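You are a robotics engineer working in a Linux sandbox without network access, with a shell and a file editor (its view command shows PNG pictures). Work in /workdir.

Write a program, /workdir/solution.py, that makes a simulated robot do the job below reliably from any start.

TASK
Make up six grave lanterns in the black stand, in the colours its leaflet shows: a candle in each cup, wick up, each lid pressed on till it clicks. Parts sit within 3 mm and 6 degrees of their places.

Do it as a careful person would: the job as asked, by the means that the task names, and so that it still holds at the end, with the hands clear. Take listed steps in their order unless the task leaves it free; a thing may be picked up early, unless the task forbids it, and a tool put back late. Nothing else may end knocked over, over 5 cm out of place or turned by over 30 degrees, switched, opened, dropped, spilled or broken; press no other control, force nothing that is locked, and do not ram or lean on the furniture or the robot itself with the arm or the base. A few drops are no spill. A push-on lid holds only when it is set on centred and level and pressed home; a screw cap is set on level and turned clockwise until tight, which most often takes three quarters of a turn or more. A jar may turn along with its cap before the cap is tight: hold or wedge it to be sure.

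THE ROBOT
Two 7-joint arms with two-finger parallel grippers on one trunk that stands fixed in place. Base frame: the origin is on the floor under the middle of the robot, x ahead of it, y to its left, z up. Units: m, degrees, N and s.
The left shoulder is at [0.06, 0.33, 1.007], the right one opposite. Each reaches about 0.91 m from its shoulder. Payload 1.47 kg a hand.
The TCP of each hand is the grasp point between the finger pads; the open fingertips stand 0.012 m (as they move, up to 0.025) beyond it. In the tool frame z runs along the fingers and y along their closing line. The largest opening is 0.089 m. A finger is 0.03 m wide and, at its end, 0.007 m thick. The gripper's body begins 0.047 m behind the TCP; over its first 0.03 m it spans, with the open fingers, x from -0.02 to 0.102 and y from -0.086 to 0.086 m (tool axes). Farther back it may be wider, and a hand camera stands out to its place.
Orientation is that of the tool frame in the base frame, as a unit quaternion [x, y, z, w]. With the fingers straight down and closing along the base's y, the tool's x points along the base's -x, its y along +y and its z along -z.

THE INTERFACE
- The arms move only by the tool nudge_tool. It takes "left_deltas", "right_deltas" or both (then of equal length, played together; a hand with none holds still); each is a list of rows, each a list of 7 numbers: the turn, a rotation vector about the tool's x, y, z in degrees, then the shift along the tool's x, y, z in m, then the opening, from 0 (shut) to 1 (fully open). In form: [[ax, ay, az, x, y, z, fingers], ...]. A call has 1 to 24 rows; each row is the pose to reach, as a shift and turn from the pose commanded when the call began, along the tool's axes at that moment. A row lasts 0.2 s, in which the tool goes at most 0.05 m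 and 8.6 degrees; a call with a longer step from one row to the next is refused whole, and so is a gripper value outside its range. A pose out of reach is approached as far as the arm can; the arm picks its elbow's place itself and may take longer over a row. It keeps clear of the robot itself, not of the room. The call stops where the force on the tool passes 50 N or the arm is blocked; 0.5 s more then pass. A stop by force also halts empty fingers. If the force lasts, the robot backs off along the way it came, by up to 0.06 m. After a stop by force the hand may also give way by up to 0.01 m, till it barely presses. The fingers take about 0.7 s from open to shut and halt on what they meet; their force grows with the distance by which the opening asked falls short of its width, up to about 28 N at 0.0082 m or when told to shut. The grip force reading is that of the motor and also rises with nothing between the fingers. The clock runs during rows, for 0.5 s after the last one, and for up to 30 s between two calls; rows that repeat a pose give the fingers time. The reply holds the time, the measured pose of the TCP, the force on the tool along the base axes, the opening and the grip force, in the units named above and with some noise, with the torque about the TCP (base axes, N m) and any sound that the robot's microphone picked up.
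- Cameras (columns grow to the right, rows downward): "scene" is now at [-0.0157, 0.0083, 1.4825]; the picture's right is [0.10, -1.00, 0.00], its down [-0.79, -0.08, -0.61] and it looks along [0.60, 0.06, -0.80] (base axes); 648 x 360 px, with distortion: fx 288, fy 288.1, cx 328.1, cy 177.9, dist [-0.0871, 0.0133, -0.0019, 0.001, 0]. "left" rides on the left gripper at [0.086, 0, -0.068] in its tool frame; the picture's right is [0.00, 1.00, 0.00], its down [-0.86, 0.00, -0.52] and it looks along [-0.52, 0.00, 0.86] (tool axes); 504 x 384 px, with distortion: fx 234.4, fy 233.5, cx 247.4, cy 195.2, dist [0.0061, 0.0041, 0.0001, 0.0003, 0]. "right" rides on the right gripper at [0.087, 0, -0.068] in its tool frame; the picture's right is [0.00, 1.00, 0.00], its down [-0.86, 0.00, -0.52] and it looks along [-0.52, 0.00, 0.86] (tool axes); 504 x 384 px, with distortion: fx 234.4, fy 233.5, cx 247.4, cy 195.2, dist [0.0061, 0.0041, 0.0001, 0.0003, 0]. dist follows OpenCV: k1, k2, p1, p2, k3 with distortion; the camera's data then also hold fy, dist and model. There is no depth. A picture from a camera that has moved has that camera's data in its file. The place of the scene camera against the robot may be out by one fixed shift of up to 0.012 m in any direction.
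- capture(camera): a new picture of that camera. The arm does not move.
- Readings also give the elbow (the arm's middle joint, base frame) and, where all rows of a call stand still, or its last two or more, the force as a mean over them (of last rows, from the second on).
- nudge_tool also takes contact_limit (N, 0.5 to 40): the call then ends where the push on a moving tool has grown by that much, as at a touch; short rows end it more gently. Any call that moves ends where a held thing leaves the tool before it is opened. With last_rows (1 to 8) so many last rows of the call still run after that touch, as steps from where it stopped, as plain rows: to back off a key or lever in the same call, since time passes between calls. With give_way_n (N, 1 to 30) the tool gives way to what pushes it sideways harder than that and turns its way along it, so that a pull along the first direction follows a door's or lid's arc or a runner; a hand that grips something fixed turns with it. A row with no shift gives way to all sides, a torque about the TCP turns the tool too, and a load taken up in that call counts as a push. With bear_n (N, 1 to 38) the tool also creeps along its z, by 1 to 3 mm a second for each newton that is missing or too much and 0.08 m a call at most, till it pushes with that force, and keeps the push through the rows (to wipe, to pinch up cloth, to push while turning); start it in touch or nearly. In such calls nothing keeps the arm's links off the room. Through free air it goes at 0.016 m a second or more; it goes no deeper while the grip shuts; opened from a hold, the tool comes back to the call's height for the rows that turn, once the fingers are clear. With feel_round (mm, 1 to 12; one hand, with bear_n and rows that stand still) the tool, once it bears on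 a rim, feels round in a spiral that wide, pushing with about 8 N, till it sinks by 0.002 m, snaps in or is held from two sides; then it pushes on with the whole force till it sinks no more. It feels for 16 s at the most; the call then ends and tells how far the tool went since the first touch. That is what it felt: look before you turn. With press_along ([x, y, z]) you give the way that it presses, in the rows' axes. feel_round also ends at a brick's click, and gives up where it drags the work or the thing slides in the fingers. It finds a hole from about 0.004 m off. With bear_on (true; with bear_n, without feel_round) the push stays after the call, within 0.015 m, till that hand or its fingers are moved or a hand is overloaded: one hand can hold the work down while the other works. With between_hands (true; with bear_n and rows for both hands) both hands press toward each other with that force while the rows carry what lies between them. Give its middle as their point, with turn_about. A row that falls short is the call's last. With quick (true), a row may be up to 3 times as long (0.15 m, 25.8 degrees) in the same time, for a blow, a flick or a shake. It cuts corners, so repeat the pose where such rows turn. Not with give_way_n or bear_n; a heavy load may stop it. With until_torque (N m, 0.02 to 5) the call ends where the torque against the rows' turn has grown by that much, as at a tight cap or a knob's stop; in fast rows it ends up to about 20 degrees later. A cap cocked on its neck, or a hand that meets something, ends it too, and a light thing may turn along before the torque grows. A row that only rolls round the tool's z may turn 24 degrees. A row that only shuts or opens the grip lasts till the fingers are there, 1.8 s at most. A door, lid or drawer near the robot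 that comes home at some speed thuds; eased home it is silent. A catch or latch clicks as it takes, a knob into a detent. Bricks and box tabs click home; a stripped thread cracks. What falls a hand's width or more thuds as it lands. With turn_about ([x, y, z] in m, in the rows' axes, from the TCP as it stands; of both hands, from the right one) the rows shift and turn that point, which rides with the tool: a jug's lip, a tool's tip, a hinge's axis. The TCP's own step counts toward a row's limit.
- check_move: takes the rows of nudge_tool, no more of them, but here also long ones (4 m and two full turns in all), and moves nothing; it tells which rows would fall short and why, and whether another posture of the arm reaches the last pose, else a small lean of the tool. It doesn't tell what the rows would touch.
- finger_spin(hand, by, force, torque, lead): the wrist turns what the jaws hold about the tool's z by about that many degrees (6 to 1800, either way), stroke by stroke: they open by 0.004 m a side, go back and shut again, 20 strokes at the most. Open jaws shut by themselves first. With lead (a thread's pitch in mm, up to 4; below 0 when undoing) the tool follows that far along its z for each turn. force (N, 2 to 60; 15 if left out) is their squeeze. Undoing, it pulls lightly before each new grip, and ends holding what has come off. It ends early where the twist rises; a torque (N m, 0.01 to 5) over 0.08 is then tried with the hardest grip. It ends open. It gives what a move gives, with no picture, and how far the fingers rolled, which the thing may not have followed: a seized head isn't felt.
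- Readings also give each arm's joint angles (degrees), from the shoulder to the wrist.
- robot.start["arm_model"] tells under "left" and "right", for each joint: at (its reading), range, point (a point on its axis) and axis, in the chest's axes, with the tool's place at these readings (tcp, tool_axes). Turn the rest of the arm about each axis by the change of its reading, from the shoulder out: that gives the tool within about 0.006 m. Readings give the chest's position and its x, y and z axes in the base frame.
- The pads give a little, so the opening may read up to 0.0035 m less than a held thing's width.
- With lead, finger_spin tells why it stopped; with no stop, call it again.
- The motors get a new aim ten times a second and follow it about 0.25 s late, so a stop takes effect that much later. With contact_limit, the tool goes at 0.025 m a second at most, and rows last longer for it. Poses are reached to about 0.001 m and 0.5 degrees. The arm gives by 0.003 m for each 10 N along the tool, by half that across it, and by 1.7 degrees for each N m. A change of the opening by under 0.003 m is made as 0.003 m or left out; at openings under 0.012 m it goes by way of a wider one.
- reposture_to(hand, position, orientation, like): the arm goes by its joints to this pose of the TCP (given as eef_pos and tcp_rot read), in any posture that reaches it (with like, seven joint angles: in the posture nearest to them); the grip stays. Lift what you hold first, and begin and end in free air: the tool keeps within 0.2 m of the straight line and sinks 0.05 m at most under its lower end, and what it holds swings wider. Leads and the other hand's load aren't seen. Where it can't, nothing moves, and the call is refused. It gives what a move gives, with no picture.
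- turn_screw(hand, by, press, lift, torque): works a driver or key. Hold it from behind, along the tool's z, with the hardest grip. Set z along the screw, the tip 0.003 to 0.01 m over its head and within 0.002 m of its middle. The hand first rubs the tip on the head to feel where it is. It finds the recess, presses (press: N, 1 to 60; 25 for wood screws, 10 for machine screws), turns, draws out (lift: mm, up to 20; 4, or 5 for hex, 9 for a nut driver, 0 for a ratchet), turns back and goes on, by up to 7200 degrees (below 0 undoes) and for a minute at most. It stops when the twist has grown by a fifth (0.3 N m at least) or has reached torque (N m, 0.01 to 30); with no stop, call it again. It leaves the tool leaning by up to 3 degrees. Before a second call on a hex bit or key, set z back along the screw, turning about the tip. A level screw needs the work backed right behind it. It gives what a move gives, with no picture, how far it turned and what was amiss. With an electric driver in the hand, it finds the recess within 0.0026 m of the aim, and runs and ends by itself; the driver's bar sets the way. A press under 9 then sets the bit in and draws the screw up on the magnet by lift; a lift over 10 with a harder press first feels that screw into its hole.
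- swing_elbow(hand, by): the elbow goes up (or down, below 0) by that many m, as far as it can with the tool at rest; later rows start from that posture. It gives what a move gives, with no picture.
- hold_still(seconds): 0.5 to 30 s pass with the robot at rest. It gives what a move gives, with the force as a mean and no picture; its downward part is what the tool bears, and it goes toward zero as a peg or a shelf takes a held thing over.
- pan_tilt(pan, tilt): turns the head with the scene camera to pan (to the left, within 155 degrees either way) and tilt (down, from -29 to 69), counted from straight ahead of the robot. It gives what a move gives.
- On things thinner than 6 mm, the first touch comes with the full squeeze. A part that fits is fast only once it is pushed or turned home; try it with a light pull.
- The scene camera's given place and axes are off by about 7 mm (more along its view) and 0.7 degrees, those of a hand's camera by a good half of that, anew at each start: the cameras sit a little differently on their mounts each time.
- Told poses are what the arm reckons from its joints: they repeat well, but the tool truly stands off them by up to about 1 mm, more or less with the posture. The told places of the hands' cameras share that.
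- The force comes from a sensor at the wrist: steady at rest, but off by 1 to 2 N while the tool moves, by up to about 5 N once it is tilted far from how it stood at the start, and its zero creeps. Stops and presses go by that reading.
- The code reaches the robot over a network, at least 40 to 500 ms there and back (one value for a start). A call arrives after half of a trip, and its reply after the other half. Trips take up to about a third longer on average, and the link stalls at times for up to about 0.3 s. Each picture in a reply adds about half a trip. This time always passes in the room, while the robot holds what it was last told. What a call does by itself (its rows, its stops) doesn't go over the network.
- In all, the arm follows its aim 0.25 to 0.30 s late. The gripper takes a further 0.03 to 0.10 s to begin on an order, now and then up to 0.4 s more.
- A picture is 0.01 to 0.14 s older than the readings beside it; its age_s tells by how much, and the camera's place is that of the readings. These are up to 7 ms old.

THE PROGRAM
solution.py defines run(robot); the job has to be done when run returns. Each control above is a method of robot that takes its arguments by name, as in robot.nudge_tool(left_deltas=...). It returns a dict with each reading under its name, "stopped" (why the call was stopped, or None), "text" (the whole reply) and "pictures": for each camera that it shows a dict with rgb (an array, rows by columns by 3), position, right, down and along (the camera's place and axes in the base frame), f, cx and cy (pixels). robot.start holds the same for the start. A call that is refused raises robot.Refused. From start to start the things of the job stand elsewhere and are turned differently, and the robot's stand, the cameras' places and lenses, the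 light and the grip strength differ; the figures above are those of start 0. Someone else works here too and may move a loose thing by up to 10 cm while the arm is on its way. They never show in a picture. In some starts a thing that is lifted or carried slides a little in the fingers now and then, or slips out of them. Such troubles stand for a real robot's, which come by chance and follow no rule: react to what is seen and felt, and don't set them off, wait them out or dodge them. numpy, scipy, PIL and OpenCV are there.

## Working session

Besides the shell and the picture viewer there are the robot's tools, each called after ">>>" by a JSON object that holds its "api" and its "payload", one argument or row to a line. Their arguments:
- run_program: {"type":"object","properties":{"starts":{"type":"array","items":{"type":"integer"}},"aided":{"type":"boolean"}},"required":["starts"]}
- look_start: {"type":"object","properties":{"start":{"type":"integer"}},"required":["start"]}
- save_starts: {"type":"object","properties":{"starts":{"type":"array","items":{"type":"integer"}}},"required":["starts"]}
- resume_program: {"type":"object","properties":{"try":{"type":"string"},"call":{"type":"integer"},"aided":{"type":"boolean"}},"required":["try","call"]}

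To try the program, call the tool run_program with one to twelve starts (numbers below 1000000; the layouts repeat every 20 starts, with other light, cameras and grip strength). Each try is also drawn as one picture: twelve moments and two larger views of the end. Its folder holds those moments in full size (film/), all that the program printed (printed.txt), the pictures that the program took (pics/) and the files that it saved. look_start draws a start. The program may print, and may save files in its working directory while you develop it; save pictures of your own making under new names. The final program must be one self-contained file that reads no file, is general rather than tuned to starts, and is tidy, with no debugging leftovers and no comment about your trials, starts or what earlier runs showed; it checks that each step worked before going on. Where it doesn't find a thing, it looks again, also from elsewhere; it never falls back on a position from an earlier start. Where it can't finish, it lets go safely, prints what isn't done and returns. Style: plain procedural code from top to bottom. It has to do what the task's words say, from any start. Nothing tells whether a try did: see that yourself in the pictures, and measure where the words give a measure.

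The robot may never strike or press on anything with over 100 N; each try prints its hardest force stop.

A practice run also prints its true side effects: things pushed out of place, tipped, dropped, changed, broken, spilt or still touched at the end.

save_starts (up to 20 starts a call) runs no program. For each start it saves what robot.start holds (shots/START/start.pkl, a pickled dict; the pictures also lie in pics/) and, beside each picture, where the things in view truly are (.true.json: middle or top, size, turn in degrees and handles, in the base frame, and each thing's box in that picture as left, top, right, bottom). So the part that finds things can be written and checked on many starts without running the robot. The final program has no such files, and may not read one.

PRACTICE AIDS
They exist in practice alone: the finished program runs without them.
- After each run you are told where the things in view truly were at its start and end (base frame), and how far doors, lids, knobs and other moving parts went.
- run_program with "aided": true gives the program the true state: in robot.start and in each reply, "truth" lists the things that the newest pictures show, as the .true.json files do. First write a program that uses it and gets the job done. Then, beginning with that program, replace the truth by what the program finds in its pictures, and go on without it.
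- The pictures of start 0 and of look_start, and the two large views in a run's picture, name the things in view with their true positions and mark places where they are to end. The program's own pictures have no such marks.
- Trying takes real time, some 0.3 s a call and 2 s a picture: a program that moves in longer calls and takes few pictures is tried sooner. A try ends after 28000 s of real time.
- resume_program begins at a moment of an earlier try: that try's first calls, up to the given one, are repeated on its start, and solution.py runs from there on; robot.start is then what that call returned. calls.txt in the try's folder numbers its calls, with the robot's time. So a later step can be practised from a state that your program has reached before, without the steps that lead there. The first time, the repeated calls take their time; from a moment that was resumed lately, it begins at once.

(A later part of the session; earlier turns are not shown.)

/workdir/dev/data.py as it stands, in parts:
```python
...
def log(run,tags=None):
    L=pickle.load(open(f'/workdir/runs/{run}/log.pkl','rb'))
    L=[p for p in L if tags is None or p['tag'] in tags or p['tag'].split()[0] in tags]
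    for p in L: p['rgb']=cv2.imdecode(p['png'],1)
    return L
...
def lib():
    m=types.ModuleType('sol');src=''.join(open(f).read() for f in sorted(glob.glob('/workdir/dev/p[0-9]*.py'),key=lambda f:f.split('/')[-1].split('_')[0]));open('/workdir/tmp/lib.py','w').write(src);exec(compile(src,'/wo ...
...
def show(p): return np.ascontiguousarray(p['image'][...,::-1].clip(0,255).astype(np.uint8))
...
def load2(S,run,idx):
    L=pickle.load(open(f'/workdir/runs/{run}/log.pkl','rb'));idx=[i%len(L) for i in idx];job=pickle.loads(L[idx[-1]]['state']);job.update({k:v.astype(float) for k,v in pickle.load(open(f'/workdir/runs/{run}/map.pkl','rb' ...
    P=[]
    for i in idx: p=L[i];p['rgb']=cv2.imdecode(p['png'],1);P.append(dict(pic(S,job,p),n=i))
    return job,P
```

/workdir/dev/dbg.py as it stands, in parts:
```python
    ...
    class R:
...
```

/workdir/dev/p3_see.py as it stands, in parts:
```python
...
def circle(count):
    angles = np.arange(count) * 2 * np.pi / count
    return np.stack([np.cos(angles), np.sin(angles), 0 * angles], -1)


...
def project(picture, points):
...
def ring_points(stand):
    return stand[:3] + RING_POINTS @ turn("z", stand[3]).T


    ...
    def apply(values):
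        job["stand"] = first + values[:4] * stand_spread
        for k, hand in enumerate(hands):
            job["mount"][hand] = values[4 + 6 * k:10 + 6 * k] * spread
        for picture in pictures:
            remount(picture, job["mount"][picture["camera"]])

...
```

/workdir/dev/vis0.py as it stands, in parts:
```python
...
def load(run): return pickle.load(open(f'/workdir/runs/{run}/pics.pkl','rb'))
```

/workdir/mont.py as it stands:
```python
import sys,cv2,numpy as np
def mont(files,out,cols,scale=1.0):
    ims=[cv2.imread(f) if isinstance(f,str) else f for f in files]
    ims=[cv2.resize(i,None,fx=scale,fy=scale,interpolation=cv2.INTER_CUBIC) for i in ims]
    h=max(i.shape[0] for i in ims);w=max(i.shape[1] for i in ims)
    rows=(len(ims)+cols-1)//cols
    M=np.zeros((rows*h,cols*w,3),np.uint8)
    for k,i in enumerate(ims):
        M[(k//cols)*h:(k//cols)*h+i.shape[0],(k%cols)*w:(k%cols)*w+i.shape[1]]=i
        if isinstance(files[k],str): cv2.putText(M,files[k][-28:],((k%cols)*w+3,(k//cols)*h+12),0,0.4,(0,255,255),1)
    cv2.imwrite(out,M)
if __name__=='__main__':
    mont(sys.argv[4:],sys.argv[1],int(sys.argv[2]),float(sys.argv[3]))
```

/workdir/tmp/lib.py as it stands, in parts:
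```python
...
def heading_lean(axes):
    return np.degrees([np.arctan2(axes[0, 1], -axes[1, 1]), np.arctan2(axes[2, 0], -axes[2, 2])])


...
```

>>> {"api": "run_program", "payload": {
  "starts": [40,42,43,44,45,46,47,48,49,50]
}}

```text
start 40: the program ran to its end; ended at 921 s after 536 calls; force stops 0; side effects: none; picture: runs/016_start40/film.png
truly, at the start (base frame, m): lantern stand middle [0.569, 0.067, 0.764], turned -81.0 degrees; red lantern cup middle [0.352, 0.388, 0.77], turned -88.0 degrees; wax candle middle [0.765, 0.357, 0.771], turned 83.0 degrees; blue lantern cup middle [0.614, 0.258, 0.77], turned -8.0 degrees; wax candle middle [0.684, 0.323, 0.771], turned -95.0 degrees; red lantern cup middle [0.392, 0.26, 0.77], turned -159.0 degrees; wax candle middle [0.779, -0.202, 0.771], turned 83.0 degrees; yellow lantern cup middle [0.477, 0.272, 0.77], turned -79.0 degrees; wax candle middle [0.701, -0.176, 0.771], turned 18.0 degrees; red lantern cup middle [0.563, 0.378, 0.77], turned 69.0 degrees; wax candle middle [0.434, 0.101, 0.771], turned 1.0 degrees; yellow lantern cup middle [0.748, 0.454, 0.77], turned 164.0 degrees; wax candle middle [0.448, 0.011, 0.771], turned -170.0 degrees; lantern lid middle [0.421, -0.13, 0.749], turned 6.0 degrees; lantern lid middle [0.487, -0.201, 0.749], turned 8.0 degrees; lantern lid middle [0.552, -0.126, 0.749], turned 4.0 degrees
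truly, at the end (base frame, m): lantern stand middle [0.569, 0.067, 0.764], turned -81.0 degrees; red lantern cup middle [0.53, 0.06, 0.792], turned -147.0 degrees; blue lantern cup middle [0.609, 0.073, 0.816], turned -105.0 degrees; red lantern cup middle [0.597, 0.151, 0.816], turned -168.0 degrees; yellow lantern cup middle [0.542, -0.019, 0.792], turned -111.0 degrees; red lantern cup middle [0.621, -0.007, 0.816], turned 24.0 degrees; yellow lantern cup middle [0.518, 0.14, 0.792], turned 141.0 degrees; lantern lid middle [0.621, -0.007, 0.857], turned 15.0 degrees; lantern lid middle [0.53, 0.06, 0.833], turned 29.0 degrees; lantern lid middle [0.597, 0.151, 0.857], turned 9.0 degrees; lantern lid middle [0.609, 0.073, 0.857], turned 31.0 degrees; lantern lid middle [0.518, 0.14, 0.833], turned -81.0 degrees; lantern lid middle [0.542, -0.019, 0.833], turned -169.0 degrees; press spindle middle [0.479, 0.498, 0.784], turned -84.0 degrees; hand wheel middle [0.555, 0.611, 0.749], turned -84.0 degrees; star nut middle [0.483, 0.589, 0.745], turned -84.0 degrees
All six lanterns are made up, and each lid clicked.

cpu 33 pics 93

start 42: the program ran to its end; ended at 875 s after 522 calls; force stops 0; side effects: none; picture: runs/016_start42/film.png
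truly, at the start (base frame, m): lantern stand middle [0.633, 0.089, 0.773], turned -94.0 degrees; red lantern cup middle [0.483, 0.357, 0.779], turned -118.0 degrees; wax candle middle [0.608, 0.358, 0.78], turned -96.0 degrees; blue lantern cup middle [0.564, 0.271, 0.779], turned -86.0 degrees; wax candle middle [0.893, 0.375, 0.78], turned 159.0 degrees; red lantern cup middle [0.483, 0.209, 0.779], turned -102.0 degrees; wax candle middle [0.71, -0.091, 0.78], turned 164.0 degrees; yellow lantern cup middle [0.802, 0.318, 0.779], turned 179.0 degrees; wax candle middle [0.641, -0.141, 0.78], turned -136.0 degrees; red lantern cup middle [0.639, 0.44, 0.779], turned -22.0 degrees; wax candle middle [0.49, 0.278, 0.78], turned -81.0 degrees; yellow lantern cup middle [0.658, 0.278, 0.779], turned -56.0 degrees; wax candle middle [0.452, 0.039, 0.78], turned -87.0 degrees; lantern lid middle [0.466, 0.132, 0.758], turned -178.0 degrees; lantern lid middle [0.458, -0.069, 0.758], turned -67.0 degrees; lantern lid middle [0.542, -0.109, 0.758], turned -111.0 degrees
truly, at the end (base frame, m): lantern stand middle [0.634, 0.089, 0.773], turned -94.0 degrees; red lantern cup middle [0.679, 0.167, 0.825], turned 167.0 degrees; blue lantern cup middle [0.674, 0.086, 0.825], turned -121.0 degrees; red lantern cup middle [0.668, 0.007, 0.825], turned -86.0 degrees; yellow lantern cup middle [0.589, 0.012, 0.801], turned -113.0 degrees; red lantern cup middle [0.594, 0.093, 0.801], turned 5.0 degrees; yellow lantern cup middle [0.599, 0.172, 0.801], turned -58.0 degrees; lantern lid middle [0.668, 0.007, 0.866], turned -168.0 degrees; lantern lid middle [0.674, 0.086, 0.866], turned -93.0 degrees; lantern lid middle [0.599, 0.172, 0.842], turned -68.0 degrees; lantern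 lid middle [0.589, 0.012, 0.842], turned -77.0 degrees; lantern lid middle [0.679, 0.167, 0.866], turned 113.0 degrees; lantern lid middle [0.594, 0.093, 0.842], turned 22.0 degrees; pressing block middle [0.495, 0.563, 0.775], turned -93.0 degrees; press spindle middle [0.583, 0.518, 0.793], turned -93.0 degrees; pressing plate middle [0.514, 0.667, 0.766], turned -93.0 degrees
All six lanterns are made up, and each lid clicked.

cpu 39 pics 93

start 43: the program ran to its end; ended at 916 s after 544 calls; force stops 0; side effects: none; picture: runs/016_start43/film.png
truly, at the start (base frame, m): lantern stand middle [0.581, -0.086, 0.775], turned -96.0 degrees; red lantern cup middle [0.557, 0.276, 0.781], turned -13.0 degrees; wax candle middle [0.717, 0.224, 0.782], turned -13.0 degrees; blue lantern cup middle [0.461, 0.201, 0.781], turned 28.0 degrees; wax candle middle [0.635, 0.258, 0.782], turned -81.0 degrees; red lantern cup middle [0.492, 0.101, 0.781], turned 166.0 degrees; wax candle middle [0.447, -0.175, 0.782], turned 55.0 degrees; yellow lantern cup middle [0.476, 0.285, 0.781], turned -176.0 degrees; wax candle middle [0.642, -0.401, 0.782], turned 103.0 degrees; red lantern cup middle [0.595, 0.181, 0.781], turned 119.0 degrees; wax candle middle [0.665, 0.092, 0.782], turned -22.0 degrees; yellow lantern cup middle [0.84, 0.2, 0.781], turned 68.0 degrees; wax candle middle [0.444, -0.013, 0.782], turned 88.0 degrees; lantern lid middle [0.455, -0.379, 0.76], turned -10.0 degrees; lantern lid middle [0.349, -0.417, 0.76], turned -43.0 degrees; lantern lid middle [0.409, -0.288, 0.76], turned 54.0 degrees
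truly, at the end (base frame, m): lantern stand middle [0.581, -0.086, 0.775], turned -96.0 degrees; red lantern cup middle [0.541, -0.082, 0.803], turned -58.0 degrees; blue lantern cup middle [0.621, -0.09, 0.827], turned 18.0 degrees; red lantern cup middle [0.63, -0.011, 0.827], turned 175.0 degrees; yellow lantern cup middle [0.55, -0.002, 0.803], turned 150.0 degrees; red lantern cup middle [0.613, -0.17, 0.827], turned 111.0 degrees; wax candle middle [0.614, -0.17, 0.832], turned -25.0 degrees; yellow lantern cup middle [0.533, -0.162, 0.803], turned 51.0 degrees; lantern lid middle [0.55, -0.002, 0.844], turned 31.0 degrees; lantern lid middle [0.621, -0.09, 0.868], turned 27.0 degrees; lantern lid middle [0.533, -0.162, 0.844], turned 68.0 degrees; lantern lid middle [0.63, -0.011, 0.868], turned -104.0 degrees; lantern lid middle [0.613, -0.17, 0.868], turned -162.0 degrees; lantern lid middle [0.541, -0.082, 0.844], turned -66.0 degrees; pressing plate middle [0.513, 0.514, 0.768], turned -96.0 degrees; star nut middle [0.604, 0.52, 0.755], turned -96.0 degrees
All six lanterns are made up, and each lid clicked.
pick_up  right red@(492.0,101.3,746.5) s0.94 h45/l0 -> False | !!
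sight -> None | (0.0,0.0,0.0) m0.00/1.00 pic22 !!
!! slid pic 48 (-0.7,-0.0,2.0) 0.8 deg
!! slid pic 80 (-1.3,-0.2,2.2) 0.3 deg
!! slid pic 84 (-0.5,-0.1,1.9) 0.9 deg
cpu 41 pics 97

start 44: the program ran to its end; ended at 818 s after 528 calls; force stops 0; side effects: none; picture: runs/016_start44/film.png
truly, at the start (base frame, m): lantern stand middle [0.608, 0.042, 0.774], turned -93.0 degrees; red lantern cup middle [0.489, 0.428, 0.78], turned -26.0 degrees; wax candle middle [0.578, 0.407, 0.781], turned -54.0 degrees; blue lantern cup middle [0.703, 0.313, 0.78], turned 130.0 degrees; wax candle middle [0.782, 0.333, 0.781], turned -21.0 degrees; red lantern cup middle [0.493, 0.271, 0.78], turned 6.0 degrees; wax candle middle [0.768, -0.281, 0.781], turned 83.0 degrees; yellow lantern cup middle [0.475, 0.058, 0.78], turned -101.0 degrees; wax candle middle [0.693, -0.266, 0.781], turned 4.0 degrees; red lantern cup middle [0.661, 0.217, 0.78], turned -166.0 degrees; wax candle middle [0.567, 0.229, 0.781], turned -124.0 degrees; yellow lantern cup middle [0.482, 0.179, 0.78], turned -149.0 degrees; wax candle middle [0.448, -0.016, 0.781], turned -157.0 degrees; lantern lid middle [0.43, -0.145, 0.759], turned 160.0 degrees; lantern lid middle [0.499, -0.234, 0.759], turned -69.0 degrees; lantern lid middle [0.544, -0.15, 0.759], turned -140.0 degrees
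truly, at the end (base frame, m): lantern stand middle [0.608, 0.042, 0.774], turned -93.0 degrees; red lantern cup middle [0.652, 0.12, 0.826], turned -76.0 degrees; blue lantern cup middle [0.649, 0.04, 0.826], turned 69.0 degrees; red lantern cup middle [0.644, -0.04, 0.826], turned -18.0 degrees; yellow lantern cup middle [0.572, 0.124, 0.802], turned -79.0 degrees; red lantern cup middle [0.569, 0.044, 0.802], turned -135.0 degrees; yellow lantern cup middle [0.564, -0.036, 0.802], turned -138.0 degrees; lantern lid middle [0.564, -0.036, 0.843], turned 166.0 degrees; lantern lid middle [0.644, -0.04, 0.867], turned -25.0 degrees; lantern lid middle [0.569, 0.044, 0.843], turned -114.0 degrees; lantern lid middle [0.652, 0.12, 0.867], turned 5.0 degrees; lantern lid middle [0.649, 0.04, 0.867], turned -80.0 degrees; lantern lid middle [0.572, 0.124, 0.843], turned -56.0 degrees; pressing block middle [0.508, 0.534, 0.776], turned -95.0 degrees; press spindle middle [0.594, 0.487, 0.793], turned -95.0 degrees; pressing plate middle [0.529, 0.638, 0.767], turned -95.0 degrees
All six lanterns are made up, and each lid clicked.
!! slid pic 24 (-0.2,0.2,-3.1) 0.4 deg
!! slid pic 60 (-1.3,-0.5,1.4) 0.5 deg
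!! slid pic 72 (-2.4,-0.0,-3.4) 0.3 deg
cpu 34 pics 93

start 45: the program ran to its end; ended at 982 s after 528 calls; force stops 0; side effects: none; picture: runs/016_start45/film.png
truly, at the start (base frame, m): lantern stand middle [0.664, -0.02, 0.767], turned -89.0 degrees; red lantern cup middle [0.688, 0.356, 0.773], turned -159.0 degrees; wax candle middle [0.737, 0.244, 0.774], turned -4.0 degrees; blue lantern cup middle [0.472, 0.149, 0.773], turned -88.0 degrees; wax candle middle [0.799, 0.334, 0.774], turned 82.0 degrees; red lantern cup middle [0.468, 0.236, 0.773], turned 148.0 degrees; wax candle middle [0.669, -0.179, 0.774], turned -88.0 degrees; yellow lantern cup middle [0.521, 0.324, 0.773], turned -97.0 degrees; wax candle middle [0.528, -0.025, 0.774], turned 139.0 degrees; red lantern cup middle [0.648, 0.159, 0.773], turned -85.0 degrees; wax candle middle [0.432, 0.36, 0.774], turned 135.0 degrees; yellow lantern cup middle [0.565, 0.221, 0.773], turned -81.0 degrees; wax candle middle [0.545, -0.091, 0.774], turned -98.0 degrees; lantern lid middle [0.477, -0.183, 0.752], turned -104.0 degrees; lantern lid middle [0.597, -0.273, 0.752], turned -75.0 degrees; lantern lid middle [0.567, -0.194, 0.752], turned -91.0 degrees
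truly, at the end (base frame, m): lantern stand middle [0.664, -0.02, 0.767], turned -89.0 degrees; red lantern cup middle [0.624, -0.02, 0.795], turned 157.0 degrees; blue lantern cup middle [0.704, -0.02, 0.819], turned -117.0 degrees; red lantern cup middle [0.705, -0.1, 0.819], turned 174.0 degrees; yellow lantern cup middle [0.623, 0.059, 0.795], turned -104.0 degrees; red lantern cup middle [0.703, 0.06, 0.819], turned -73.0 degrees; yellow lantern cup middle [0.625, -0.101, 0.795], turned -125.0 degrees; wax candle middle [0.703, 0.06, 0.824], turned -121.0 degrees; lantern lid middle [0.704, -0.02, 0.86], turned -102.0 degrees; lantern lid middle [0.623, 0.059, 0.836], turned -15.0 degrees; lantern lid middle [0.705, -0.1, 0.86], turned -136.0 degrees; lantern lid middle [0.625, -0.101, 0.836], turned -151.0 degrees; lantern lid middle [0.624, -0.02, 0.836], turned -168.0 degrees; lantern lid middle [0.703, 0.06, 0.86], turned -143.0 degrees; pressing plate middle [0.463, 0.577, 0.76], turned -88.0 degrees; star nut middle [0.553, 0.596, 0.747], turned -88.0 degrees
All six lanterns are made up, and each lid clicked.

cpu 42 pics 93

start 46: the program ran to its end; ended at 828 s after 552 calls; force stops 0; side effects: none; picture: runs/016_start46/film.png
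truly, at the start (base frame, m): lantern stand middle [0.634, 0.029, 0.767], turned -101.0 degrees; red lantern cup middle [0.457, 0.282, 0.773], turned 99.0 degrees; wax candle middle [0.806, 0.309, 0.774], turned -65.0 degrees; blue lantern cup middle [0.558, 0.234, 0.773], turned -91.0 degrees; wax candle middle [0.632, 0.307, 0.774], turned -79.0 degrees; red lantern cup middle [0.543, 0.306, 0.773], turned -5.0 degrees; wax candle middle [0.699, -0.183, 0.774], turned -28.0 degrees; yellow lantern cup middle [0.705, 0.377, 0.773], turned 106.0 degrees; wax candle middle [0.642, -0.282, 0.774], turned -120.0 degrees; red lantern cup middle [0.706, 0.234, 0.773], turned -113.0 degrees; wax candle middle [0.454, 0.122, 0.774], turned 10.0 degrees; yellow lantern cup middle [0.493, 0.411, 0.773], turned 47.0 degrees; wax candle middle [0.435, 0.214, 0.774], turned -104.0 degrees; lantern lid middle [0.458, -0.144, 0.752], turned 66.0 degrees; lantern lid middle [0.446, -0.259, 0.752], turned 47.0 degrees; lantern lid middle [0.546, -0.258, 0.752], turned -37.0 degrees
truly, at the end (base frame, m): lantern stand middle [0.634, 0.029, 0.767], turned -101.0 degrees; red lantern cup middle [0.659, -0.057, 0.819], turned 106.0 degrees; blue lantern cup middle [0.674, 0.022, 0.819], turned -100.0 degrees; red lantern cup middle [0.595, 0.036, 0.795], turned -48.0 degrees; yellow lantern cup middle [0.61, 0.114, 0.795], turned 40.0 degrees; red lantern cup middle [0.689, 0.1, 0.819], turned -124.0 degrees; yellow lantern cup middle [0.58, -0.042, 0.795], turned -37.0 degrees; lantern lid middle [0.674, 0.022, 0.86], turned 50.0 degrees; lantern lid middle [0.689, 0.1, 0.86], turned 154.0 degrees; lantern lid middle [0.58, -0.042, 0.836], turned -16.0 degrees; lantern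 lid middle [0.595, 0.036, 0.836], turned -155.0 degrees; lantern lid middle [0.659, -0.057, 0.86], turned -20.0 degrees; lantern lid middle [0.61, 0.114, 0.836], turned 154.0 degrees; press spindle middle [0.561, 0.478, 0.786], turned -91.0 degrees; pressing block middle [0.472, 0.52, 0.769], turned -91.0 degrees; pressing plate middle [0.487, 0.625, 0.76], turned -91.0 degrees
All six lanterns are made up, and each lid clicked.
pick_up  left red@(543.2,305.9,738.0) s0.94 h-3/l5 -> False | !!
sight -> None | (0.0,0.0,0.0) m0.00/1.00 pic30 !!
!! slid pic 52 (-0.9,-0.0,1.4) 1.0 deg
!! slid pic 88 (1.5,-0.2,-1.7) 0.1 deg
cpu 47 pics 97

start 47: the program ran to its end; ended at 858 s after 540 calls; force stops 0; side effects: none; picture: runs/016_start47/film.png
truly, at the start (base frame, m): lantern stand middle [0.629, 0.034, 0.761], turned -107.0 degrees; red lantern cup middle [0.527, 0.319, 0.767], turned -91.0 degrees; wax candle middle [0.827, 0.297, 0.768], turned 41.0 degrees; blue lantern cup middle [0.563, 0.235, 0.767], turned -97.0 degrees; wax candle middle [0.749, 0.389, 0.768], turned -50.0 degrees; red lantern cup middle [0.594, 0.393, 0.767], turned -146.0 degrees; wax candle middle [0.745, -0.254, 0.768], turned 154.0 degrees; yellow lantern cup middle [0.482, 0.223, 0.767], turned -66.0 degrees; wax candle middle [0.527, -0.175, 0.768], turned 91.0 degrees; red lantern cup middle [0.726, 0.234, 0.767], turned 81.0 degrees; wax candle middle [0.431, 0.111, 0.768], turned 24.0 degrees; yellow lantern cup middle [0.651, 0.273, 0.767], turned -115.0 degrees; wax candle middle [0.474, 0.036, 0.768], turned 5.0 degrees; lantern lid middle [0.46, -0.137, 0.746], turned -108.0 degrees; lantern lid middle [0.397, -0.219, 0.746], turned -89.0 degrees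; lantern lid middle [0.449, -0.047, 0.746], turned 127.0 degrees
truly, at the end (base frame, m): lantern stand middle [0.629, 0.034, 0.761], turned -107.0 degrees; red lantern cup middle [0.644, -0.055, 0.813], turned -173.0 degrees; blue lantern cup middle [0.668, 0.022, 0.813], turned -84.0 degrees; red lantern cup middle [0.691, 0.098, 0.813], turned -145.0 degrees; yellow lantern cup middle [0.568, -0.031, 0.789], turned -109.0 degrees; red lantern cup middle [0.591, 0.046, 0.789], turned 51.0 degrees; yellow lantern cup middle [0.615, 0.122, 0.789], turned -130.0 degrees; lantern lid middle [0.644, -0.055, 0.854], turned -121.0 degrees; lantern lid middle [0.691, 0.098, 0.854], turned 9.0 degrees; lantern lid middle [0.615, 0.122, 0.83], turned 150.0 degrees; lantern lid middle [0.591, 0.046, 0.83], turned 80.0 degrees; lantern lid middle [0.568, -0.031, 0.83], turned 61.0 degrees; lantern lid middle [0.668, 0.022, 0.854], turned -95.0 degrees; pressing block middle [0.514, 0.54, 0.763], turned -97.0 degrees; press spindle middle [0.599, 0.489, 0.781], turned -97.0 degrees; pressing plate middle [0.539, 0.642, 0.754], turned -97.0 degrees
All six lanterns are made up, and each lid clicked.

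cpu 42 pics 93

start 48: the program ran to its end; ended at 1063 s after 612 calls; force stops 0; side effects: none; picture: runs/016_start48/film.png
truly, at the start (base frame, m): lantern stand middle [0.654, 0.017, 0.775], turned -91.0 degrees; red lantern cup middle [0.42, 0.349, 0.781], turned -64.0 degrees; wax candle middle [0.542, 0.231, 0.782], turned 136.0 degrees; blue lantern cup middle [0.504, 0.025, 0.781], turned -18.0 degrees; wax candle middle [0.805, 0.287, 0.782], turned -7.0 degrees; red lantern cup middle [0.518, 0.106, 0.781], turned -88.0 degrees; wax candle middle [0.865, -0.263, 0.782], turned 56.0 degrees; yellow lantern cup middle [0.639, 0.393, 0.781], turned -27.0 degrees; wax candle middle [0.755, -0.264, 0.782], turned -29.0 degrees; red lantern cup middle [0.712, 0.288, 0.781], turned -79.0 degrees; wax candle middle [0.532, 0.356, 0.782], turned -34.0 degrees; yellow lantern cup middle [0.644, 0.209, 0.781], turned -88.0 degrees; wax candle middle [0.481, -0.088, 0.782], turned -150.0 degrees; lantern lid middle [0.463, -0.192, 0.76], turned -117.0 degrees; lantern lid middle [0.452, -0.32, 0.76], turned 173.0 degrees; lantern lid middle [0.548, -0.217, 0.76], turned -163.0 degrees
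truly, at the end (base frame, m): lantern stand middle [0.654, 0.017, 0.775], turned -91.0 degrees; red lantern cup middle [0.696, 0.096, 0.827], turned -83.0 degrees; blue lantern cup middle [0.695, 0.016, 0.827], turned -47.0 degrees; red lantern cup middle [0.615, 0.018, 0.803], turned -101.0 degrees; yellow lantern cup middle [0.613, -0.062, 0.803], turned -37.0 degrees; red lantern cup middle [0.693, -0.064, 0.827], turned -107.0 degrees; yellow lantern cup middle [0.615, 0.098, 0.803], turned -89.0 degrees; lantern lid middle [0.695, 0.016, 0.868], turned -79.0 degrees; lantern lid middle [0.693, -0.064, 0.868], turned -180.0 degrees; lantern lid middle [0.696, 0.096, 0.868], turned 176.0 degrees; lantern lid middle [0.615, 0.018, 0.844], turned 47.0 degrees; lantern lid middle [0.613, -0.062, 0.844], turned -65.0 degrees; lantern lid middle [0.615, 0.098, 0.844], turned -23.0 degrees; pressing plate middle [0.471, 0.59, 0.768], turned -88.0 degrees; pressing block middle [0.461, 0.485, 0.777], turned -88.0 degrees; press spindle middle [0.552, 0.447, 0.794], turned -88.0 degrees
All six lanterns are made up, and each lid clicked.
pick_up  left gold@(462.4,-191.8,745.4) s0.99 h-52/l10 -> False | !!
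sight -> None | (0.0,0.0,0.0) m0.00/1.00 pic79 !!
!! unreachable left [(695.4,96.1,907.1) h-90/l0] [-16.  55.  62.  66. -42.  75. -32.]
!! unreachable left [(451.5,-319.7,773.0) h-59/l15] [ -6.  64.  69.  50. -57.  93. -50.]
pick_up  right gold@(462.0,-191.1,745.4) s0.99 h-51/l20 -> False | !!
sight -> None | (0.0,0.0,0.0) m0.00/1.00 pic88 !!
!! slid pic 94 (-1.9,0.0,1.2) 0.6 deg
!! unreachable left [(695.2,9.1,909.9) h-86/l15] [-17.  57.  68.  75. -48.  60. -10.]
!! unreachable left [(596.8,47.5,992.8) h-28/l30] [ -4.  66.  70.  50. -48.  81. -45.]
cpu 33 pics 99

start 49: the program ran to its end; ended at 997 s after 632 calls; force stops 0; side effects: none; picture: runs/016_start49/film.png
truly, at the start (base frame, m): lantern stand middle [0.615, 0.087, 0.76], turned -88.0 degrees; red lantern cup middle [0.453, 0.488, 0.766], turned -137.0 degrees; wax candle middle [0.613, 0.247, 0.767], turned 155.0 degrees; blue lantern cup middle [0.55, 0.273, 0.766], turned -88.0 degrees; wax candle middle [0.442, 0.252, 0.767], turned -178.0 degrees; red lantern cup middle [0.456, 0.342, 0.766], turned 48.0 degrees; wax candle middle [0.728, -0.085, 0.767], turned -16.0 degrees; yellow lantern cup middle [0.628, 0.441, 0.766], turned -134.0 degrees; wax candle middle [0.781, -0.188, 0.767], turned -76.0 degrees; red lantern cup middle [0.802, 0.412, 0.766], turned -156.0 degrees; wax candle middle [0.484, 0.106, 0.767], turned -172.0 degrees; yellow lantern cup middle [0.645, 0.355, 0.766], turned -172.0 degrees; wax candle middle [0.43, -0.045, 0.767], turned -80.0 degrees; lantern lid middle [0.481, -0.118, 0.745], turned 95.0 degrees; lantern lid middle [0.456, -0.216, 0.745], turned -67.0 degrees; lantern lid middle [0.56, -0.092, 0.745], turned -79.0 degrees
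truly, at the end (base frame, m): lantern stand middle [0.615, 0.087, 0.76], turned -88.0 degrees; red lantern cup middle [0.575, 0.086, 0.788], turned -145.0 degrees; blue lantern cup middle [0.656, 0.088, 0.812], turned -134.0 degrees; red lantern cup middle [0.515, -0.114, 0.757], turned -112.0 degrees; yellow lantern cup middle [0.573, 0.166, 0.788], turned -123.0 degrees; red lantern cup middle [0.653, 0.168, 0.812], turned 143.0 degrees; yellow lantern cup middle [0.578, 0.006, 0.788], turned 174.0 degrees; lantern lid middle [0.656, 0.088, 0.853], turned 70.0 degrees; lantern lid middle [0.477, -0.099, 0.756], turned -112.0 degrees; lantern lid middle [0.573, 0.166, 0.829], turned -15.0 degrees; lantern lid middle [0.653, 0.168, 0.853], turned -67.0 degrees; lantern lid middle [0.578, 0.006, 0.829], turned -30.0 degrees; lantern lid middle [0.575, 0.086, 0.829], turned -26.0 degrees; press spindle middle [0.547, 0.53, 0.779], turned -88.0 degrees; pressing block middle [0.456, 0.568, 0.762], turned -88.0 degrees; pressing plate middle [0.466, 0.673, 0.753], turned -88.0 degrees
Not done: lantern 3 of the upper tier lacks red cup, candle, lid.
!! slid pic 44 (-0.9,0.1,2.8) 0.2 deg
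seated  pics[90, 91, 92] gold@(656.4,7.6,839.8) -> False | !!
seated  pics[90, 91, 92] white@(656.4,7.6,780.8) -> False | !!
seated  pics[90, 91, 92] red@(656.4,7.6,776.8) -> False | !!
seated  pics[90, 91, 92] red@(656.4,7.6,776.8) 0.600 -> False | !!
pick_up  left gold@(655.4,11.0,847.2)^[ 0.16 -0.65 -0.74] s1.00 h-76/l5 -> False | !!
!! slid pic 120 (-1.9,-0.0,1.0) 0.3 deg
pick_up  left gold@(488.7,-102.4,759.0)^[-0.05 -0.12 -0.99] s1.00 h-45/l0 -> False | !!
sight -> None | (0.0,0.0,0.0) m0.00/1.00 pic121 !!
cpu 80 pics 125

start 50: the program ran to its end; ended at 1067 s after 588 calls; force stops 0; side effects: none; picture: runs/016_start50/film.png
truly, at the start (base frame, m): lantern stand middle [0.657, 0.149, 0.773], turned -91.0 degrees; red lantern cup middle [0.53, 0.429, 0.779], turned -105.0 degrees; wax candle middle [0.725, 0.442, 0.78], turned -135.0 degrees; blue lantern cup middle [0.551, 0.338, 0.779], turned -128.0 degrees; wax candle middle [0.512, 0.26, 0.78], turned 0.0 degrees; red lantern cup middle [0.69, 0.357, 0.779], turned 108.0 degrees; wax candle middle [0.729, -0.035, 0.78], turned -88.0 degrees; yellow lantern cup middle [0.487, 0.181, 0.779], turned 119.0 degrees; wax candle middle [0.613, -0.136, 0.78], turned 125.0 degrees; red lantern cup middle [0.627, 0.501, 0.779], turned -78.0 degrees; wax candle middle [0.488, 0.527, 0.78], turned 140.0 degrees; yellow lantern cup middle [0.809, 0.54, 0.779], turned -171.0 degrees; wax candle middle [0.669, -0.053, 0.78], turned -92.0 degrees; lantern lid middle [0.497, 0.055, 0.758], turned -15.0 degrees; lantern lid middle [0.527, -0.128, 0.758], turned -155.0 degrees; lantern lid middle [0.516, -0.027, 0.758], turned -91.0 degrees
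truly, at the end (base frame, m): lantern stand middle [0.657, 0.149, 0.773], turned -91.0 degrees; red lantern cup middle [0.617, 0.149, 0.801], turned -135.0 degrees; blue lantern cup middle [0.698, 0.148, 0.825], turned 115.0 degrees; red lantern cup middle [0.698, 0.228, 0.825], turned 7.0 degrees; yellow lantern cup middle [0.619, 0.228, 0.801], turned 86.0 degrees; red lantern cup middle [0.696, 0.068, 0.825], turned -146.0 degrees; yellow lantern cup middle [0.617, 0.069, 0.801], turned 158.0 degrees; lantern lid middle [0.619, 0.228, 0.842], turned -13.0 degrees; lantern lid middle [0.698, 0.148, 0.866], turned -36.0 degrees; lantern lid middle [0.617, 0.149, 0.842], turned -102.0 degrees; lantern lid middle [0.698, 0.228, 0.866], turned 58.0 degrees; lantern lid middle [0.696, 0.068, 0.866], turned 98.0 degrees; lantern lid middle [0.617, 0.069, 0.842], turned -63.0 degrees; press spindle middle [0.548, 0.606, 0.793], turned -88.0 degrees; pressing block middle [0.457, 0.643, 0.775], turned -88.0 degrees; star nut middle [0.558, 0.696, 0.754], turned -88.0 degrees
All six lanterns are made up, and each lid clicked.

cpu 49 pics 111
```

```bash
cd /workdir; grep -n "gold" runs/016_start49/trace.txt | head -3; grep -B22 -A32 "pics\[90, 91, 92\] gold@(656.4,7.6" runs/016_start49/trace.txt | cut -c1-180 | grep -v "guarded True"; echo; grep -v "guarded\|sight\|seated\|locate\|lower_in\|heard\|bear\|put_in\|pick_up\|press_lid\|choose_move" runs/016_start50/trace.txt | cut -c1-250
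```

```text
127:choose_move  2 [0 1 2 3 4 5] -> right seat4 cost0.0 gold@(614.4,-207.6,730.5) s0.94
128:pick_up  right gold@(614.4,-207.6,730.5) s0.94 h12/l0 -> True | 
129:  sight -> gold@(614.4,-205.7,730.5) s0.94 | (0.0,1.9,0.0) m0.98/1.00 pic66
  sight -> gold@(559.1,-92.3,730.5) s0.95 | (-0.2,-0.1,-0.1) m0.98/1.00 pic86
  sight -> gold@(558.8,-92.1,730.4) s0.95 | (-0.3,0.2,-0.1) m0.99/1.00 pic87
put_in  left 3 h2/l0 -> True | 
  locate_seat  pics[88] 3 -> (571.7,165.1,752.8) | (-0.3,-0.8,0.0) q1.00
  lower_in  left (571.7,165.1,752.8) h2/l-0 -> True | 
    guarded False left 4.1 [-0.6, -0.1, 0.8] t 771.8 J [-20  28  42 109 -23  52  36]
  seated  pics[89] gold@(571.7,165.1,815.8) -> True | 
press_lid  [yellow@(572.4,165.5,752.8) white@(572.1,164.8,756.8) gold@(571.7,165.1,815.8)] -> None
  guarded False left 5.1 [0.4, 0.0, 0.6] t 781.1 J [-20  25  42 109 -21  54  34]
  bear 15
  bear 25
  heard t 785.6 snap
inspect_stand  -> None
  locate_seat  pics[90, 91, 92] 0 -> (651.4,167.3,776.8) | (-0.6,-1.0,0.0) q0.95
  locate_seat  pics[90, 91, 92] 1 -> (653.8,87.7,776.8) | (-0.6,-0.7,0.0) q1.00
  locate_seat  pics[90, 91, 92] 2 -> (656.2,7.6,776.8) | (-0.5,-0.8,0.0) q1.00
  locate_seat  pics[90, 91, 92] 3 -> (572.3,164.2,752.8) | (0.3,-1.7,0.0) q0.70
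  locate_seat  pics[90, 91, 92] 4 -> (574.1,85.6,752.8) | (-0.3,-0.4,0.0) q1.00
  locate_seat  pics[90, 91, 92] 5 -> (577.3,6.7,752.8) | (0.6,0.7,0.0) q0.75
  seated  pics[90, 91, 92] gold@(651.8,167.6,839.8) -> True | 
  seated  pics[90, 91, 92] gold@(654.1,87.6,839.8) -> True | 
  seated  pics[90, 91, 92] gold@(656.4,7.6,839.8) -> False | !!
  seated  pics[90, 91, 92] white@(656.4,7.6,780.8) -> False | !!
  seated  pics[90, 91, 92] red@(656.4,7.6,776.8) -> False | !!
  seated  pics[90, 91, 92] red@(656.4,7.6,776.8) 0.600 -> False | !!
  seated  pics[90, 91, 92] gold@(571.8,165.2,815.8) -> True | 
  seated  pics[90, 91, 92] gold@(574.1,85.3,815.8) -> True | 
  seated  pics[90, 91, 92] gold@(576.5,5.3,815.8) -> True | 
  review  pics[90, 91, 92] -> None | missing ['red', 'gold'] min 0.63 [white@(277.0,-77.3,747.5)^[0.05 1.   0.05] s0.63]
  find_stray  pics[90, 91, 92] gold -> gold@(655.4,11.0,847.2)^[ 0.16 -0.65 -0.74] s1.00
  find_stray  pics[90, 91, 92] red -> red@(658.9,24.2,718.0)^[0.21 0.31 0.93] s0.12
fly_over  0.000 -> pics[93, 94, 95, 96, 97, 98, 99, 100, 101, 102, 103, 104]
review  pics[93, 94, 95, 96, 97, 98, 99, 100, 101, 102, 103, 104] -> None | missing ['red', 'white'] min 1.00 [gold@(655.4,11.0,847.2)^[ 0.16 -0.65 -0.74] s1.00]
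fly_over  -0.070 -> pics[105, 106, 107, 108, 109, 110, 111, 112, 113, 114, 115, 116]
review  pics[105, 106, 107, 108, 109, 110, 111, 112, 113, 114, 115, 116] -> None | missing [] min 0.61 [gold@(655.4,11.0,847.2)^[ 0.16 -0.65 -0.74] s1.00 white@(678.8,29.4,749.5)^[
make_handy  gold@(655.4,11.0,847.2)^[ 0.16 -0.65 -0.74] s1.00 -> None
  choose_grip  gold@(655.4,11.0,847.2)^[ 0.16 -0.65 -0.74] s1.00 -> [4.339 left h-76/l5]
  pick_up  left gold@(655.4,11.0,847.2)^[ 0.16 -0.65 -0.74] s1.00 h-76/l5 -> False | !!
    sight -> gold@(658.0,11.2,847.4)^[-0.32 -0.59 -0.74] s1.00 | (2.6,0.2,0.2) m0.63/1.00 pic117
  recover  left -> None
  recover  right -> None
make_handy  gold@(658.0,11.2,847.4)^[-0.32 -0.59 -0.74] s1.00 -> None
  choose_grip  gold@(658.0,11.2,847.4)^[-0.32 -0.59 -0.74] s1.00 -> [4.292 right h62/l5]
  pick_up  right gold@(658.0,11.2,847.4)^[-0.32 -0.59 -0.74] s1.00 h62/l5 -> True | 
    sight -> gold@(658.8,11.5,847.6)^[-0.2  -0.64 -0.75] s1.00 | (0.8,0.2,0.2) m0.91/1.00 pic118
    sight -> gold@(657.0,10.7,847.5)^[-0.1  -0.66 -0.75] s1.00 | (-1.7,-0.7,-0.1) m0.77/1.00 pic119
  recover  left -> None
  recover  right -> None
    set_down  right -> True | 
      !! slid pic 120 (-1.9,-0.0,1.0) 0.3 deg
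      guarded False left 13.3 [0.8, -1.0, 0.5] t 954.0 J [-69 -56 120 142  26   1  64]
make_handy  white@(678.8,29.4,749.5)^[-0.02  1.   -0.01] s0.62 -> None
  choose_grip  white@(678.8,29.4,749.5)^[-0.02  1.   -0.01] s0.62 -> [428.231 left h91/l-35]

fly_over  0.000 -> pics[0, 1, 2, 3, 4, 5, 6, 7, 8, 9, 10, 11]
calibrate -> None | (656.7,148.8,744.2 -90.6)[[1.3, 2.4, -2.9, 7.0, -0.9, 2.3], [2.3, 3.4, -3.3, -2.6, 1.8, 5.0]][1.0, 0.93, 1.0, 0.99, 1.0, 0.99]
review  pics[0, 1, 2, 3, 4, 5, 6, 7, 8, 9, 10, 11] -> None | missing [] min 0.91 []
calibrate -> None | (657.8,148.9,745.0 -90.6)[[1.2, 2.6, -3.2, 3.9, -1.4, 2.3], [2.3, 3.7, -3.6, -5.7, 1.6, 4.1]][0.96, 0.58, 0.99, 0.99, 1.0, 0.98]
fly_over  -0.070 -> pics[18, 19, 20, 21, 22, 23, 24, 25, 26, 27, 28, 29]
calibrate -> None | (657.4,149.1,744.0 -90.6)[[1.7, 2.0, -2.9, 7.0, -0.8, 2.7], [1.5, 3.5, -3.8, -4.0, -0.8, 4.6]][1.0, 0.97, 0.99, 1.0, 1.0, 0.88]
review  pics[18, 19, 20, 21, 22, 23, 24, 25, 26, 27, 28, 29] -> None | missing [] min 0.90 []
calibrate -> None | (657.5,148.8,744.3 -90.6)[[0.9, 2.0, -3.0, 6.2, -2.9, 2.1], [1.8, 3.8, -3.4, -4.9, -0.1, 4.6]][1.0, 0.99, 1.0, 1.0, 1.0, 1.0]
review  pics[18, 19, 20, 21, 22, 23, 24, 25, 26, 27, 28, 29, 30, 31, 32, 33, 34, 35] -> None | missing [] min 0.84 []
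inspect_stand  -> None
  review  pics[108, 109, 110] -> None | missing [] min 1.00 []
```

```bash
cd /workdir/dev; cat > t10.py <<'E'
from data import *
from scipy.spatial.transform import Rotation as R
import os
for d in sorted(glob.glob('/workdir/runs/016*')):
    L=pickle.load(open(d+'/log.pkl','rb'));o=[]
    for h in('left','right'):
        I=[i for i,p in enumerate(L) if p['cam']==h]
        v=np.array([R.from_quat(L[i]['reading'][h+'_tcp_rot']).inv().apply(np.array(L[i]['position'])-L[i]['reading'][h+'_eef_pos']) for i in I]);e=np.linalg.norm(v-np.median(v,0),axis=1)*1000
        o+=[(i,L[i]['tag'],round(x,1),L[i].get('age_s')) for i,x in zip(I,e) if x>.6]
    b=pickle.load(open(d+'/map.pkl','rb'))['bare']>0;ij=np.argwhere(b)*.008+[.2,-.8]
    print(os.path.basename(d),[(a,b,float(c),e) for a,b,c,e in o],ij.min(0).round(3),ij.max(0).round(3))
E
python t10.py; python - <<'E'
import pickle
L=pickle.load(open('/workdir/runs/016_start50/log.pkl','rb'));print(L[13].keys())
E
grep -m3 -i capture /workdir/runs/016_start50/calls.txt; ls /workdir/runs/016_start50; du -sh /workdir/runs; df -h /workdir | tail -1
```

```text
016_start40 [(58, 'pick_up', 0.8, 0.037), (7, 'fly_over', 0.7, 0.035), (21, 'put_in', 0.6, 0.033), (40, 'look_past_load', 0.7, 0.018), (46, 'pick_up', 0.7, 0.044)] [ 0.304 -0.296] [1.072 0.776]
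016_start42 [(4, 'fly_over', 0.8, 0.109), (5, 'fly_over', 1.2, 0.122), (48, 'look_past_load', 0.7, 0.109), (62, 'pick_up', 0.9, 0.108), (8, 'fly_over', 0.9, 0.1), (86, 'pick_up', 0.6, 0.105)] [ 0.4  -0.28] [1.08  0.776]
016_start43 [(1, 'fly_over', 0.6, 0.037), (86, 'pick_up', 0.6, 0.049), (6, 'fly_over', 0.6, 0.031), (7, 'fly_over', 0.7, 0.035), (10, 'fly_over', 0.9, 0.031), (72, 'look_past_load', 0.9, 0.039)] [ 0.352 -0.472] [1.088 0.776]
016_start44 [(1, 'fly_over', 0.6, 0.015), (4, 'fly_over', 0.8, 0.04), (62, 'pick_up', 0.7, 0.044), (69, 'put_in', 0.7, 0.044), (9, 'fly_over', 1.1, 0.019)] [ 0.384 -0.328] [1.096 0.776]
016_start45 [(49, 'put_in', 0.8, 0.043), (53, 'put_in', 0.6, 0.027), (54, 'pick_up', 1.1, 0.033), (56, 'look_past_load', 0.6, 0.05), (58, 'pick_up', 0.7, 0.031), (6, 'fly_over', 1.2, 0.024), (9, 'fly_over', 0.8, 0.047), (11, 'fly_over', 0.8, 0.021)] [ 0.392 -0.352] [1.104 0.776]
016_start46 [(10, 'fly_over', 0.7, 0.015), (64, 'look_past_load', 0.8, 0.026)] [ 0.4   -0.312] [1.096 0.776]
016_start47 [(72, 'look_past_load', 1.1, 0.036)] [ 0.36  -0.352] [1.104 0.776]
016_start48 [(4, 'fly_over', 0.6, 0.023), (28, 'look_past_load', 1.2, 0.034), (84, 'pick_up', 0.7, 0.036), (93, 'pick_up', 0.6, 0.037), (9, 'fly_over', 0.6, 0.03), (25, 'put_in', 0.6, 0.035), (70, 'pick_up', 0.7, 0.031), (76, 'look_past_load', 0.7, 0.033), (77, 'put_in', 0.8, 0.049)] [ 0.4   -0.336] [1.096 0.776]
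016_start49 [(32, 'look_past_load', 0.8, 0.1), (58, 'pick_up', 0.6, 0.099), (71, 'pick_up', 0.6, 0.119), (99, 'fly_over', 0.8, 0.103), (113, 'fly_over', 0.6, 0.092)] [ 0.4   -0.264] [1.088 0.776]
016_start50 [(18, 'fly_over', 0.9, 0.037), (38, 'look_past_load', 0.8, 0.024), (24, 'fly_over', 0.7, 0.05), (96, 'pick_up', 0.8, 0.047)] [ 0.4   -0.184] [1.08  0.776]
dict_keys(['position', 'right', 'down', 'along', 'f', 'cx', 'cy', 'fy', 'dist', 'model', 'age_s', 'png', 'cam', 'tag', 'truth', 'reading', 'state'])
6 15.3 s capture
8 17.6 s capture
10 20.6 s capture
calls.txt
film
film.png
log.pkl
map.pkl
pics
printed.txt
solution.py
trace.txt
2.0G	/workdir/runs
/dev/vda        252G  3.4G   78G   5% /
```

```bash
cd /workdir/dev; cat > t11.py <<'E'
from data import *
S=lib();job,P=load2(S,'016_start50',[13,18]);p=P[0];im=cv2.resize(show(p),None,fx=2,fy=2)
for u in S.project(p,S.ring_points(job['stand'])): cv2.circle(im,tuple((2*u+.5).round().astype(int).tolist()),1,(0,0,255),-1)
print(p['tool'][0],S.heading_lean(p['tool'][1]),p['reading']['left_joint angles'])
cv2.imwrite('/workdir/tmp/a.png',im[100:650,100:900])
E
rm -f ../tmp/*.png; python t11.py
```

```text
[0.6516 0.1714 0.9427] [-76.94291843  14.91690827] [-140.5, -28.4, 143.4, 90.5, 34.1, 64.4, -84.4]
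```

View /workdir/tmp/a.png

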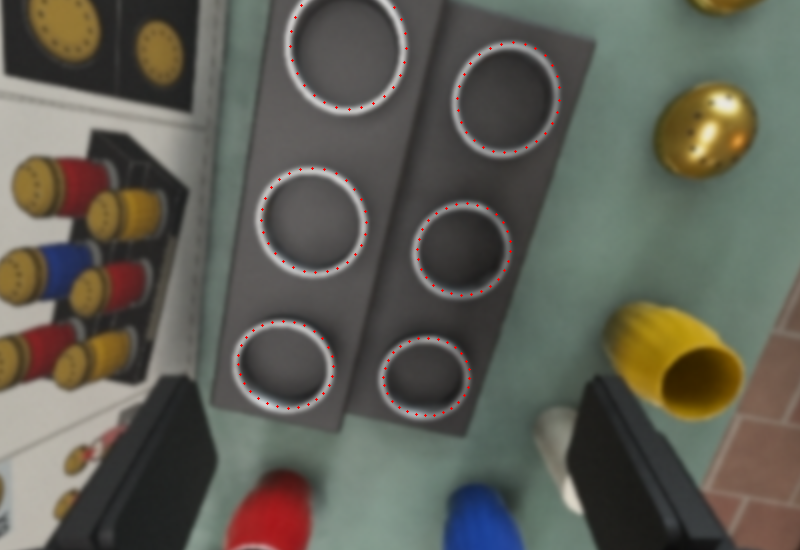

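```bash
cd /workdir; grep -B5 "STOP" runs/01[0-6]*/trace.txt | grep "STOP\|pick_up\|put_in" | cut -c1-170; grep -il "left the tool\|slip" runs/00*/printed.txt
```

```text
runs/011_start21/trace.txt-put_in  right 2 h57/l5 -> True | 
runs/011_start21/trace.txt:    !! STOP t 128.0 stopped in row 12 (right hand): the force on the tool changed by as much as was asked; the commanded pose now lies on the r
runs/011_start21/trace.txt-put_in  left 1 h-64/l5 -> True | 
runs/011_start21/trace.txt:    !! STOP t 168.7 stopped in row 12 (left hand): the force on the tool changed by as much as was asked; the commanded pose now lies on the ro
runs/011_start21/trace.txt-put_in  left 0 h-57/l5 -> True | 
runs/011_start21/trace.txt:    !! STOP t 200.8 stopped in row 12 (left hand): the force on the tool changed by as much as was asked; the commanded pose now lies on the ro
runs/011_start21/trace.txt-put_in  left 3 h-10/l10 -> True | 
runs/011_start21/trace.txt:    !! STOP t 235.8 stopped in row 12 (left hand): the force on the tool changed by as much as was asked; the commanded pose now lies on the ro
runs/011_start21/trace.txt-put_in  left 5 h-24/l5 -> True | 
runs/011_start21/trace.txt:    !! STOP t 264.2 stopped in row 12 (left hand): the force on the tool changed by as much as was asked; the commanded pose now lies on the ro
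runs/011_start21/trace.txt-put_in  left 4 h-27/l0 -> True | 
runs/011_start21/trace.txt:    !! STOP t 291.8 stopped in row 12 (left hand): the force on the tool changed by as much as was asked; the commanded pose now lies on the ro
runs/011_start21/trace.txt-put_in  right 4 h36/l0 -> True | 
runs/011_start21/trace.txt:    !! STOP t 531.3 stopped in row 10 (right hand): the force on the tool changed by as much as was asked; the commanded pose now lies on the r
runs/011_start21/trace.txt:  !! STOP t 544.1 stopped in row 9 (right hand): the force on the tool changed by as much as was asked; the commanded pose now lies on the row'
runs/011_start21/trace.txt-put_in  right 5 h41/l0 -> True | 
runs/011_start21/trace.txt:    !! STOP t 582.2 stopped in row 9 (right hand): the force on the tool changed by as much as was asked; the commanded pose now lies on the ro
runs/011_start21/trace.txt:  !! STOP t 593.8 stopped in row 8 (right hand): the force on the tool changed by as much as was asked; the commanded pose now lies on the row'
runs/011_start21/trace.txt-put_in  right 2 h57/l5 -> True | 
runs/011_start21/trace.txt:    !! STOP t 627.6 stopped in row 10 (right hand): the force on the tool changed by as much as was asked; the commanded pose now lies on the r
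runs/011_start21/trace.txt:  !! STOP t 639.9 stopped in row 9 (right hand): the force on the tool changed by as much as was asked; the commanded pose now lies on the row'
runs/011_start21/trace.txt-put_in  left 3 h-40/l0 -> True | 
runs/011_start21/trace.txt:    !! STOP t 684.0 stopped in row 9 (left hand): the force on the tool changed by as much as was asked; the commanded pose now lies on the row
runs/011_start21/trace.txt:  !! STOP t 695.5 stopped in row 7 (left hand): the force on the tool changed by as much as was asked; the commanded pose now lies on the row's
runs/011_start21/trace.txt:  !! STOP t 743.2 stopped in row 8 (left hand): the force on the tool changed by as much as was asked; the commanded pose now lies on the row's
runs/011_start21/trace.txt-put_in  left 1 h-64/l0 -> True | 
runs/011_start21/trace.txt:    !! STOP t 782.3 stopped in row 9 (left hand): the force on the tool changed by as much as was asked; the commanded pose now lies on the row
runs/011_start21/trace.txt:  !! STOP t 793.7 stopped in row 7 (left hand): the force on the tool changed by as much as was asked; the commanded pose now lies on the row's
runs/012_start24/trace.txt-pick_up  left white@(448.2,-15.5,743.8) s0.96 h8/l45 -> False | !!
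runs/012_start24/trace.txt:  !! STOP t 259.3 stopped in row 5 (left hand): the held thing left the tool; the commanded pose is now the measured one
runs/013_start24/trace.txt-pick_up  left white@(448.3,-15.5,744.1) s0.95 h8/l45 -> False | !!
runs/013_start24/trace.txt:  !! STOP t 266.8 stopped in row 5 (left hand): the held thing left the tool; the commanded pose is now the measured one
runs/013_start24/trace.txt-pick_up  right gold@(498.9,-234.6,743.8) s0.95 h62/l45 -> True | 
runs/013_start24/trace.txt:!! STOP t 362.2 stopped in row 8 (right hand): the held thing left the tool; the commanded pose is now the measured one
runs/014_start24/trace.txt-pick_up  left white@(560.0,328.0,744.0) s0.95 h-0/l0 -> False | !!
runs/014_start24/trace.txt:  !! STOP t 1094.2 stopped in row 4 (left hand): the held thing left the tool; the commanded pose is now the measured one
```

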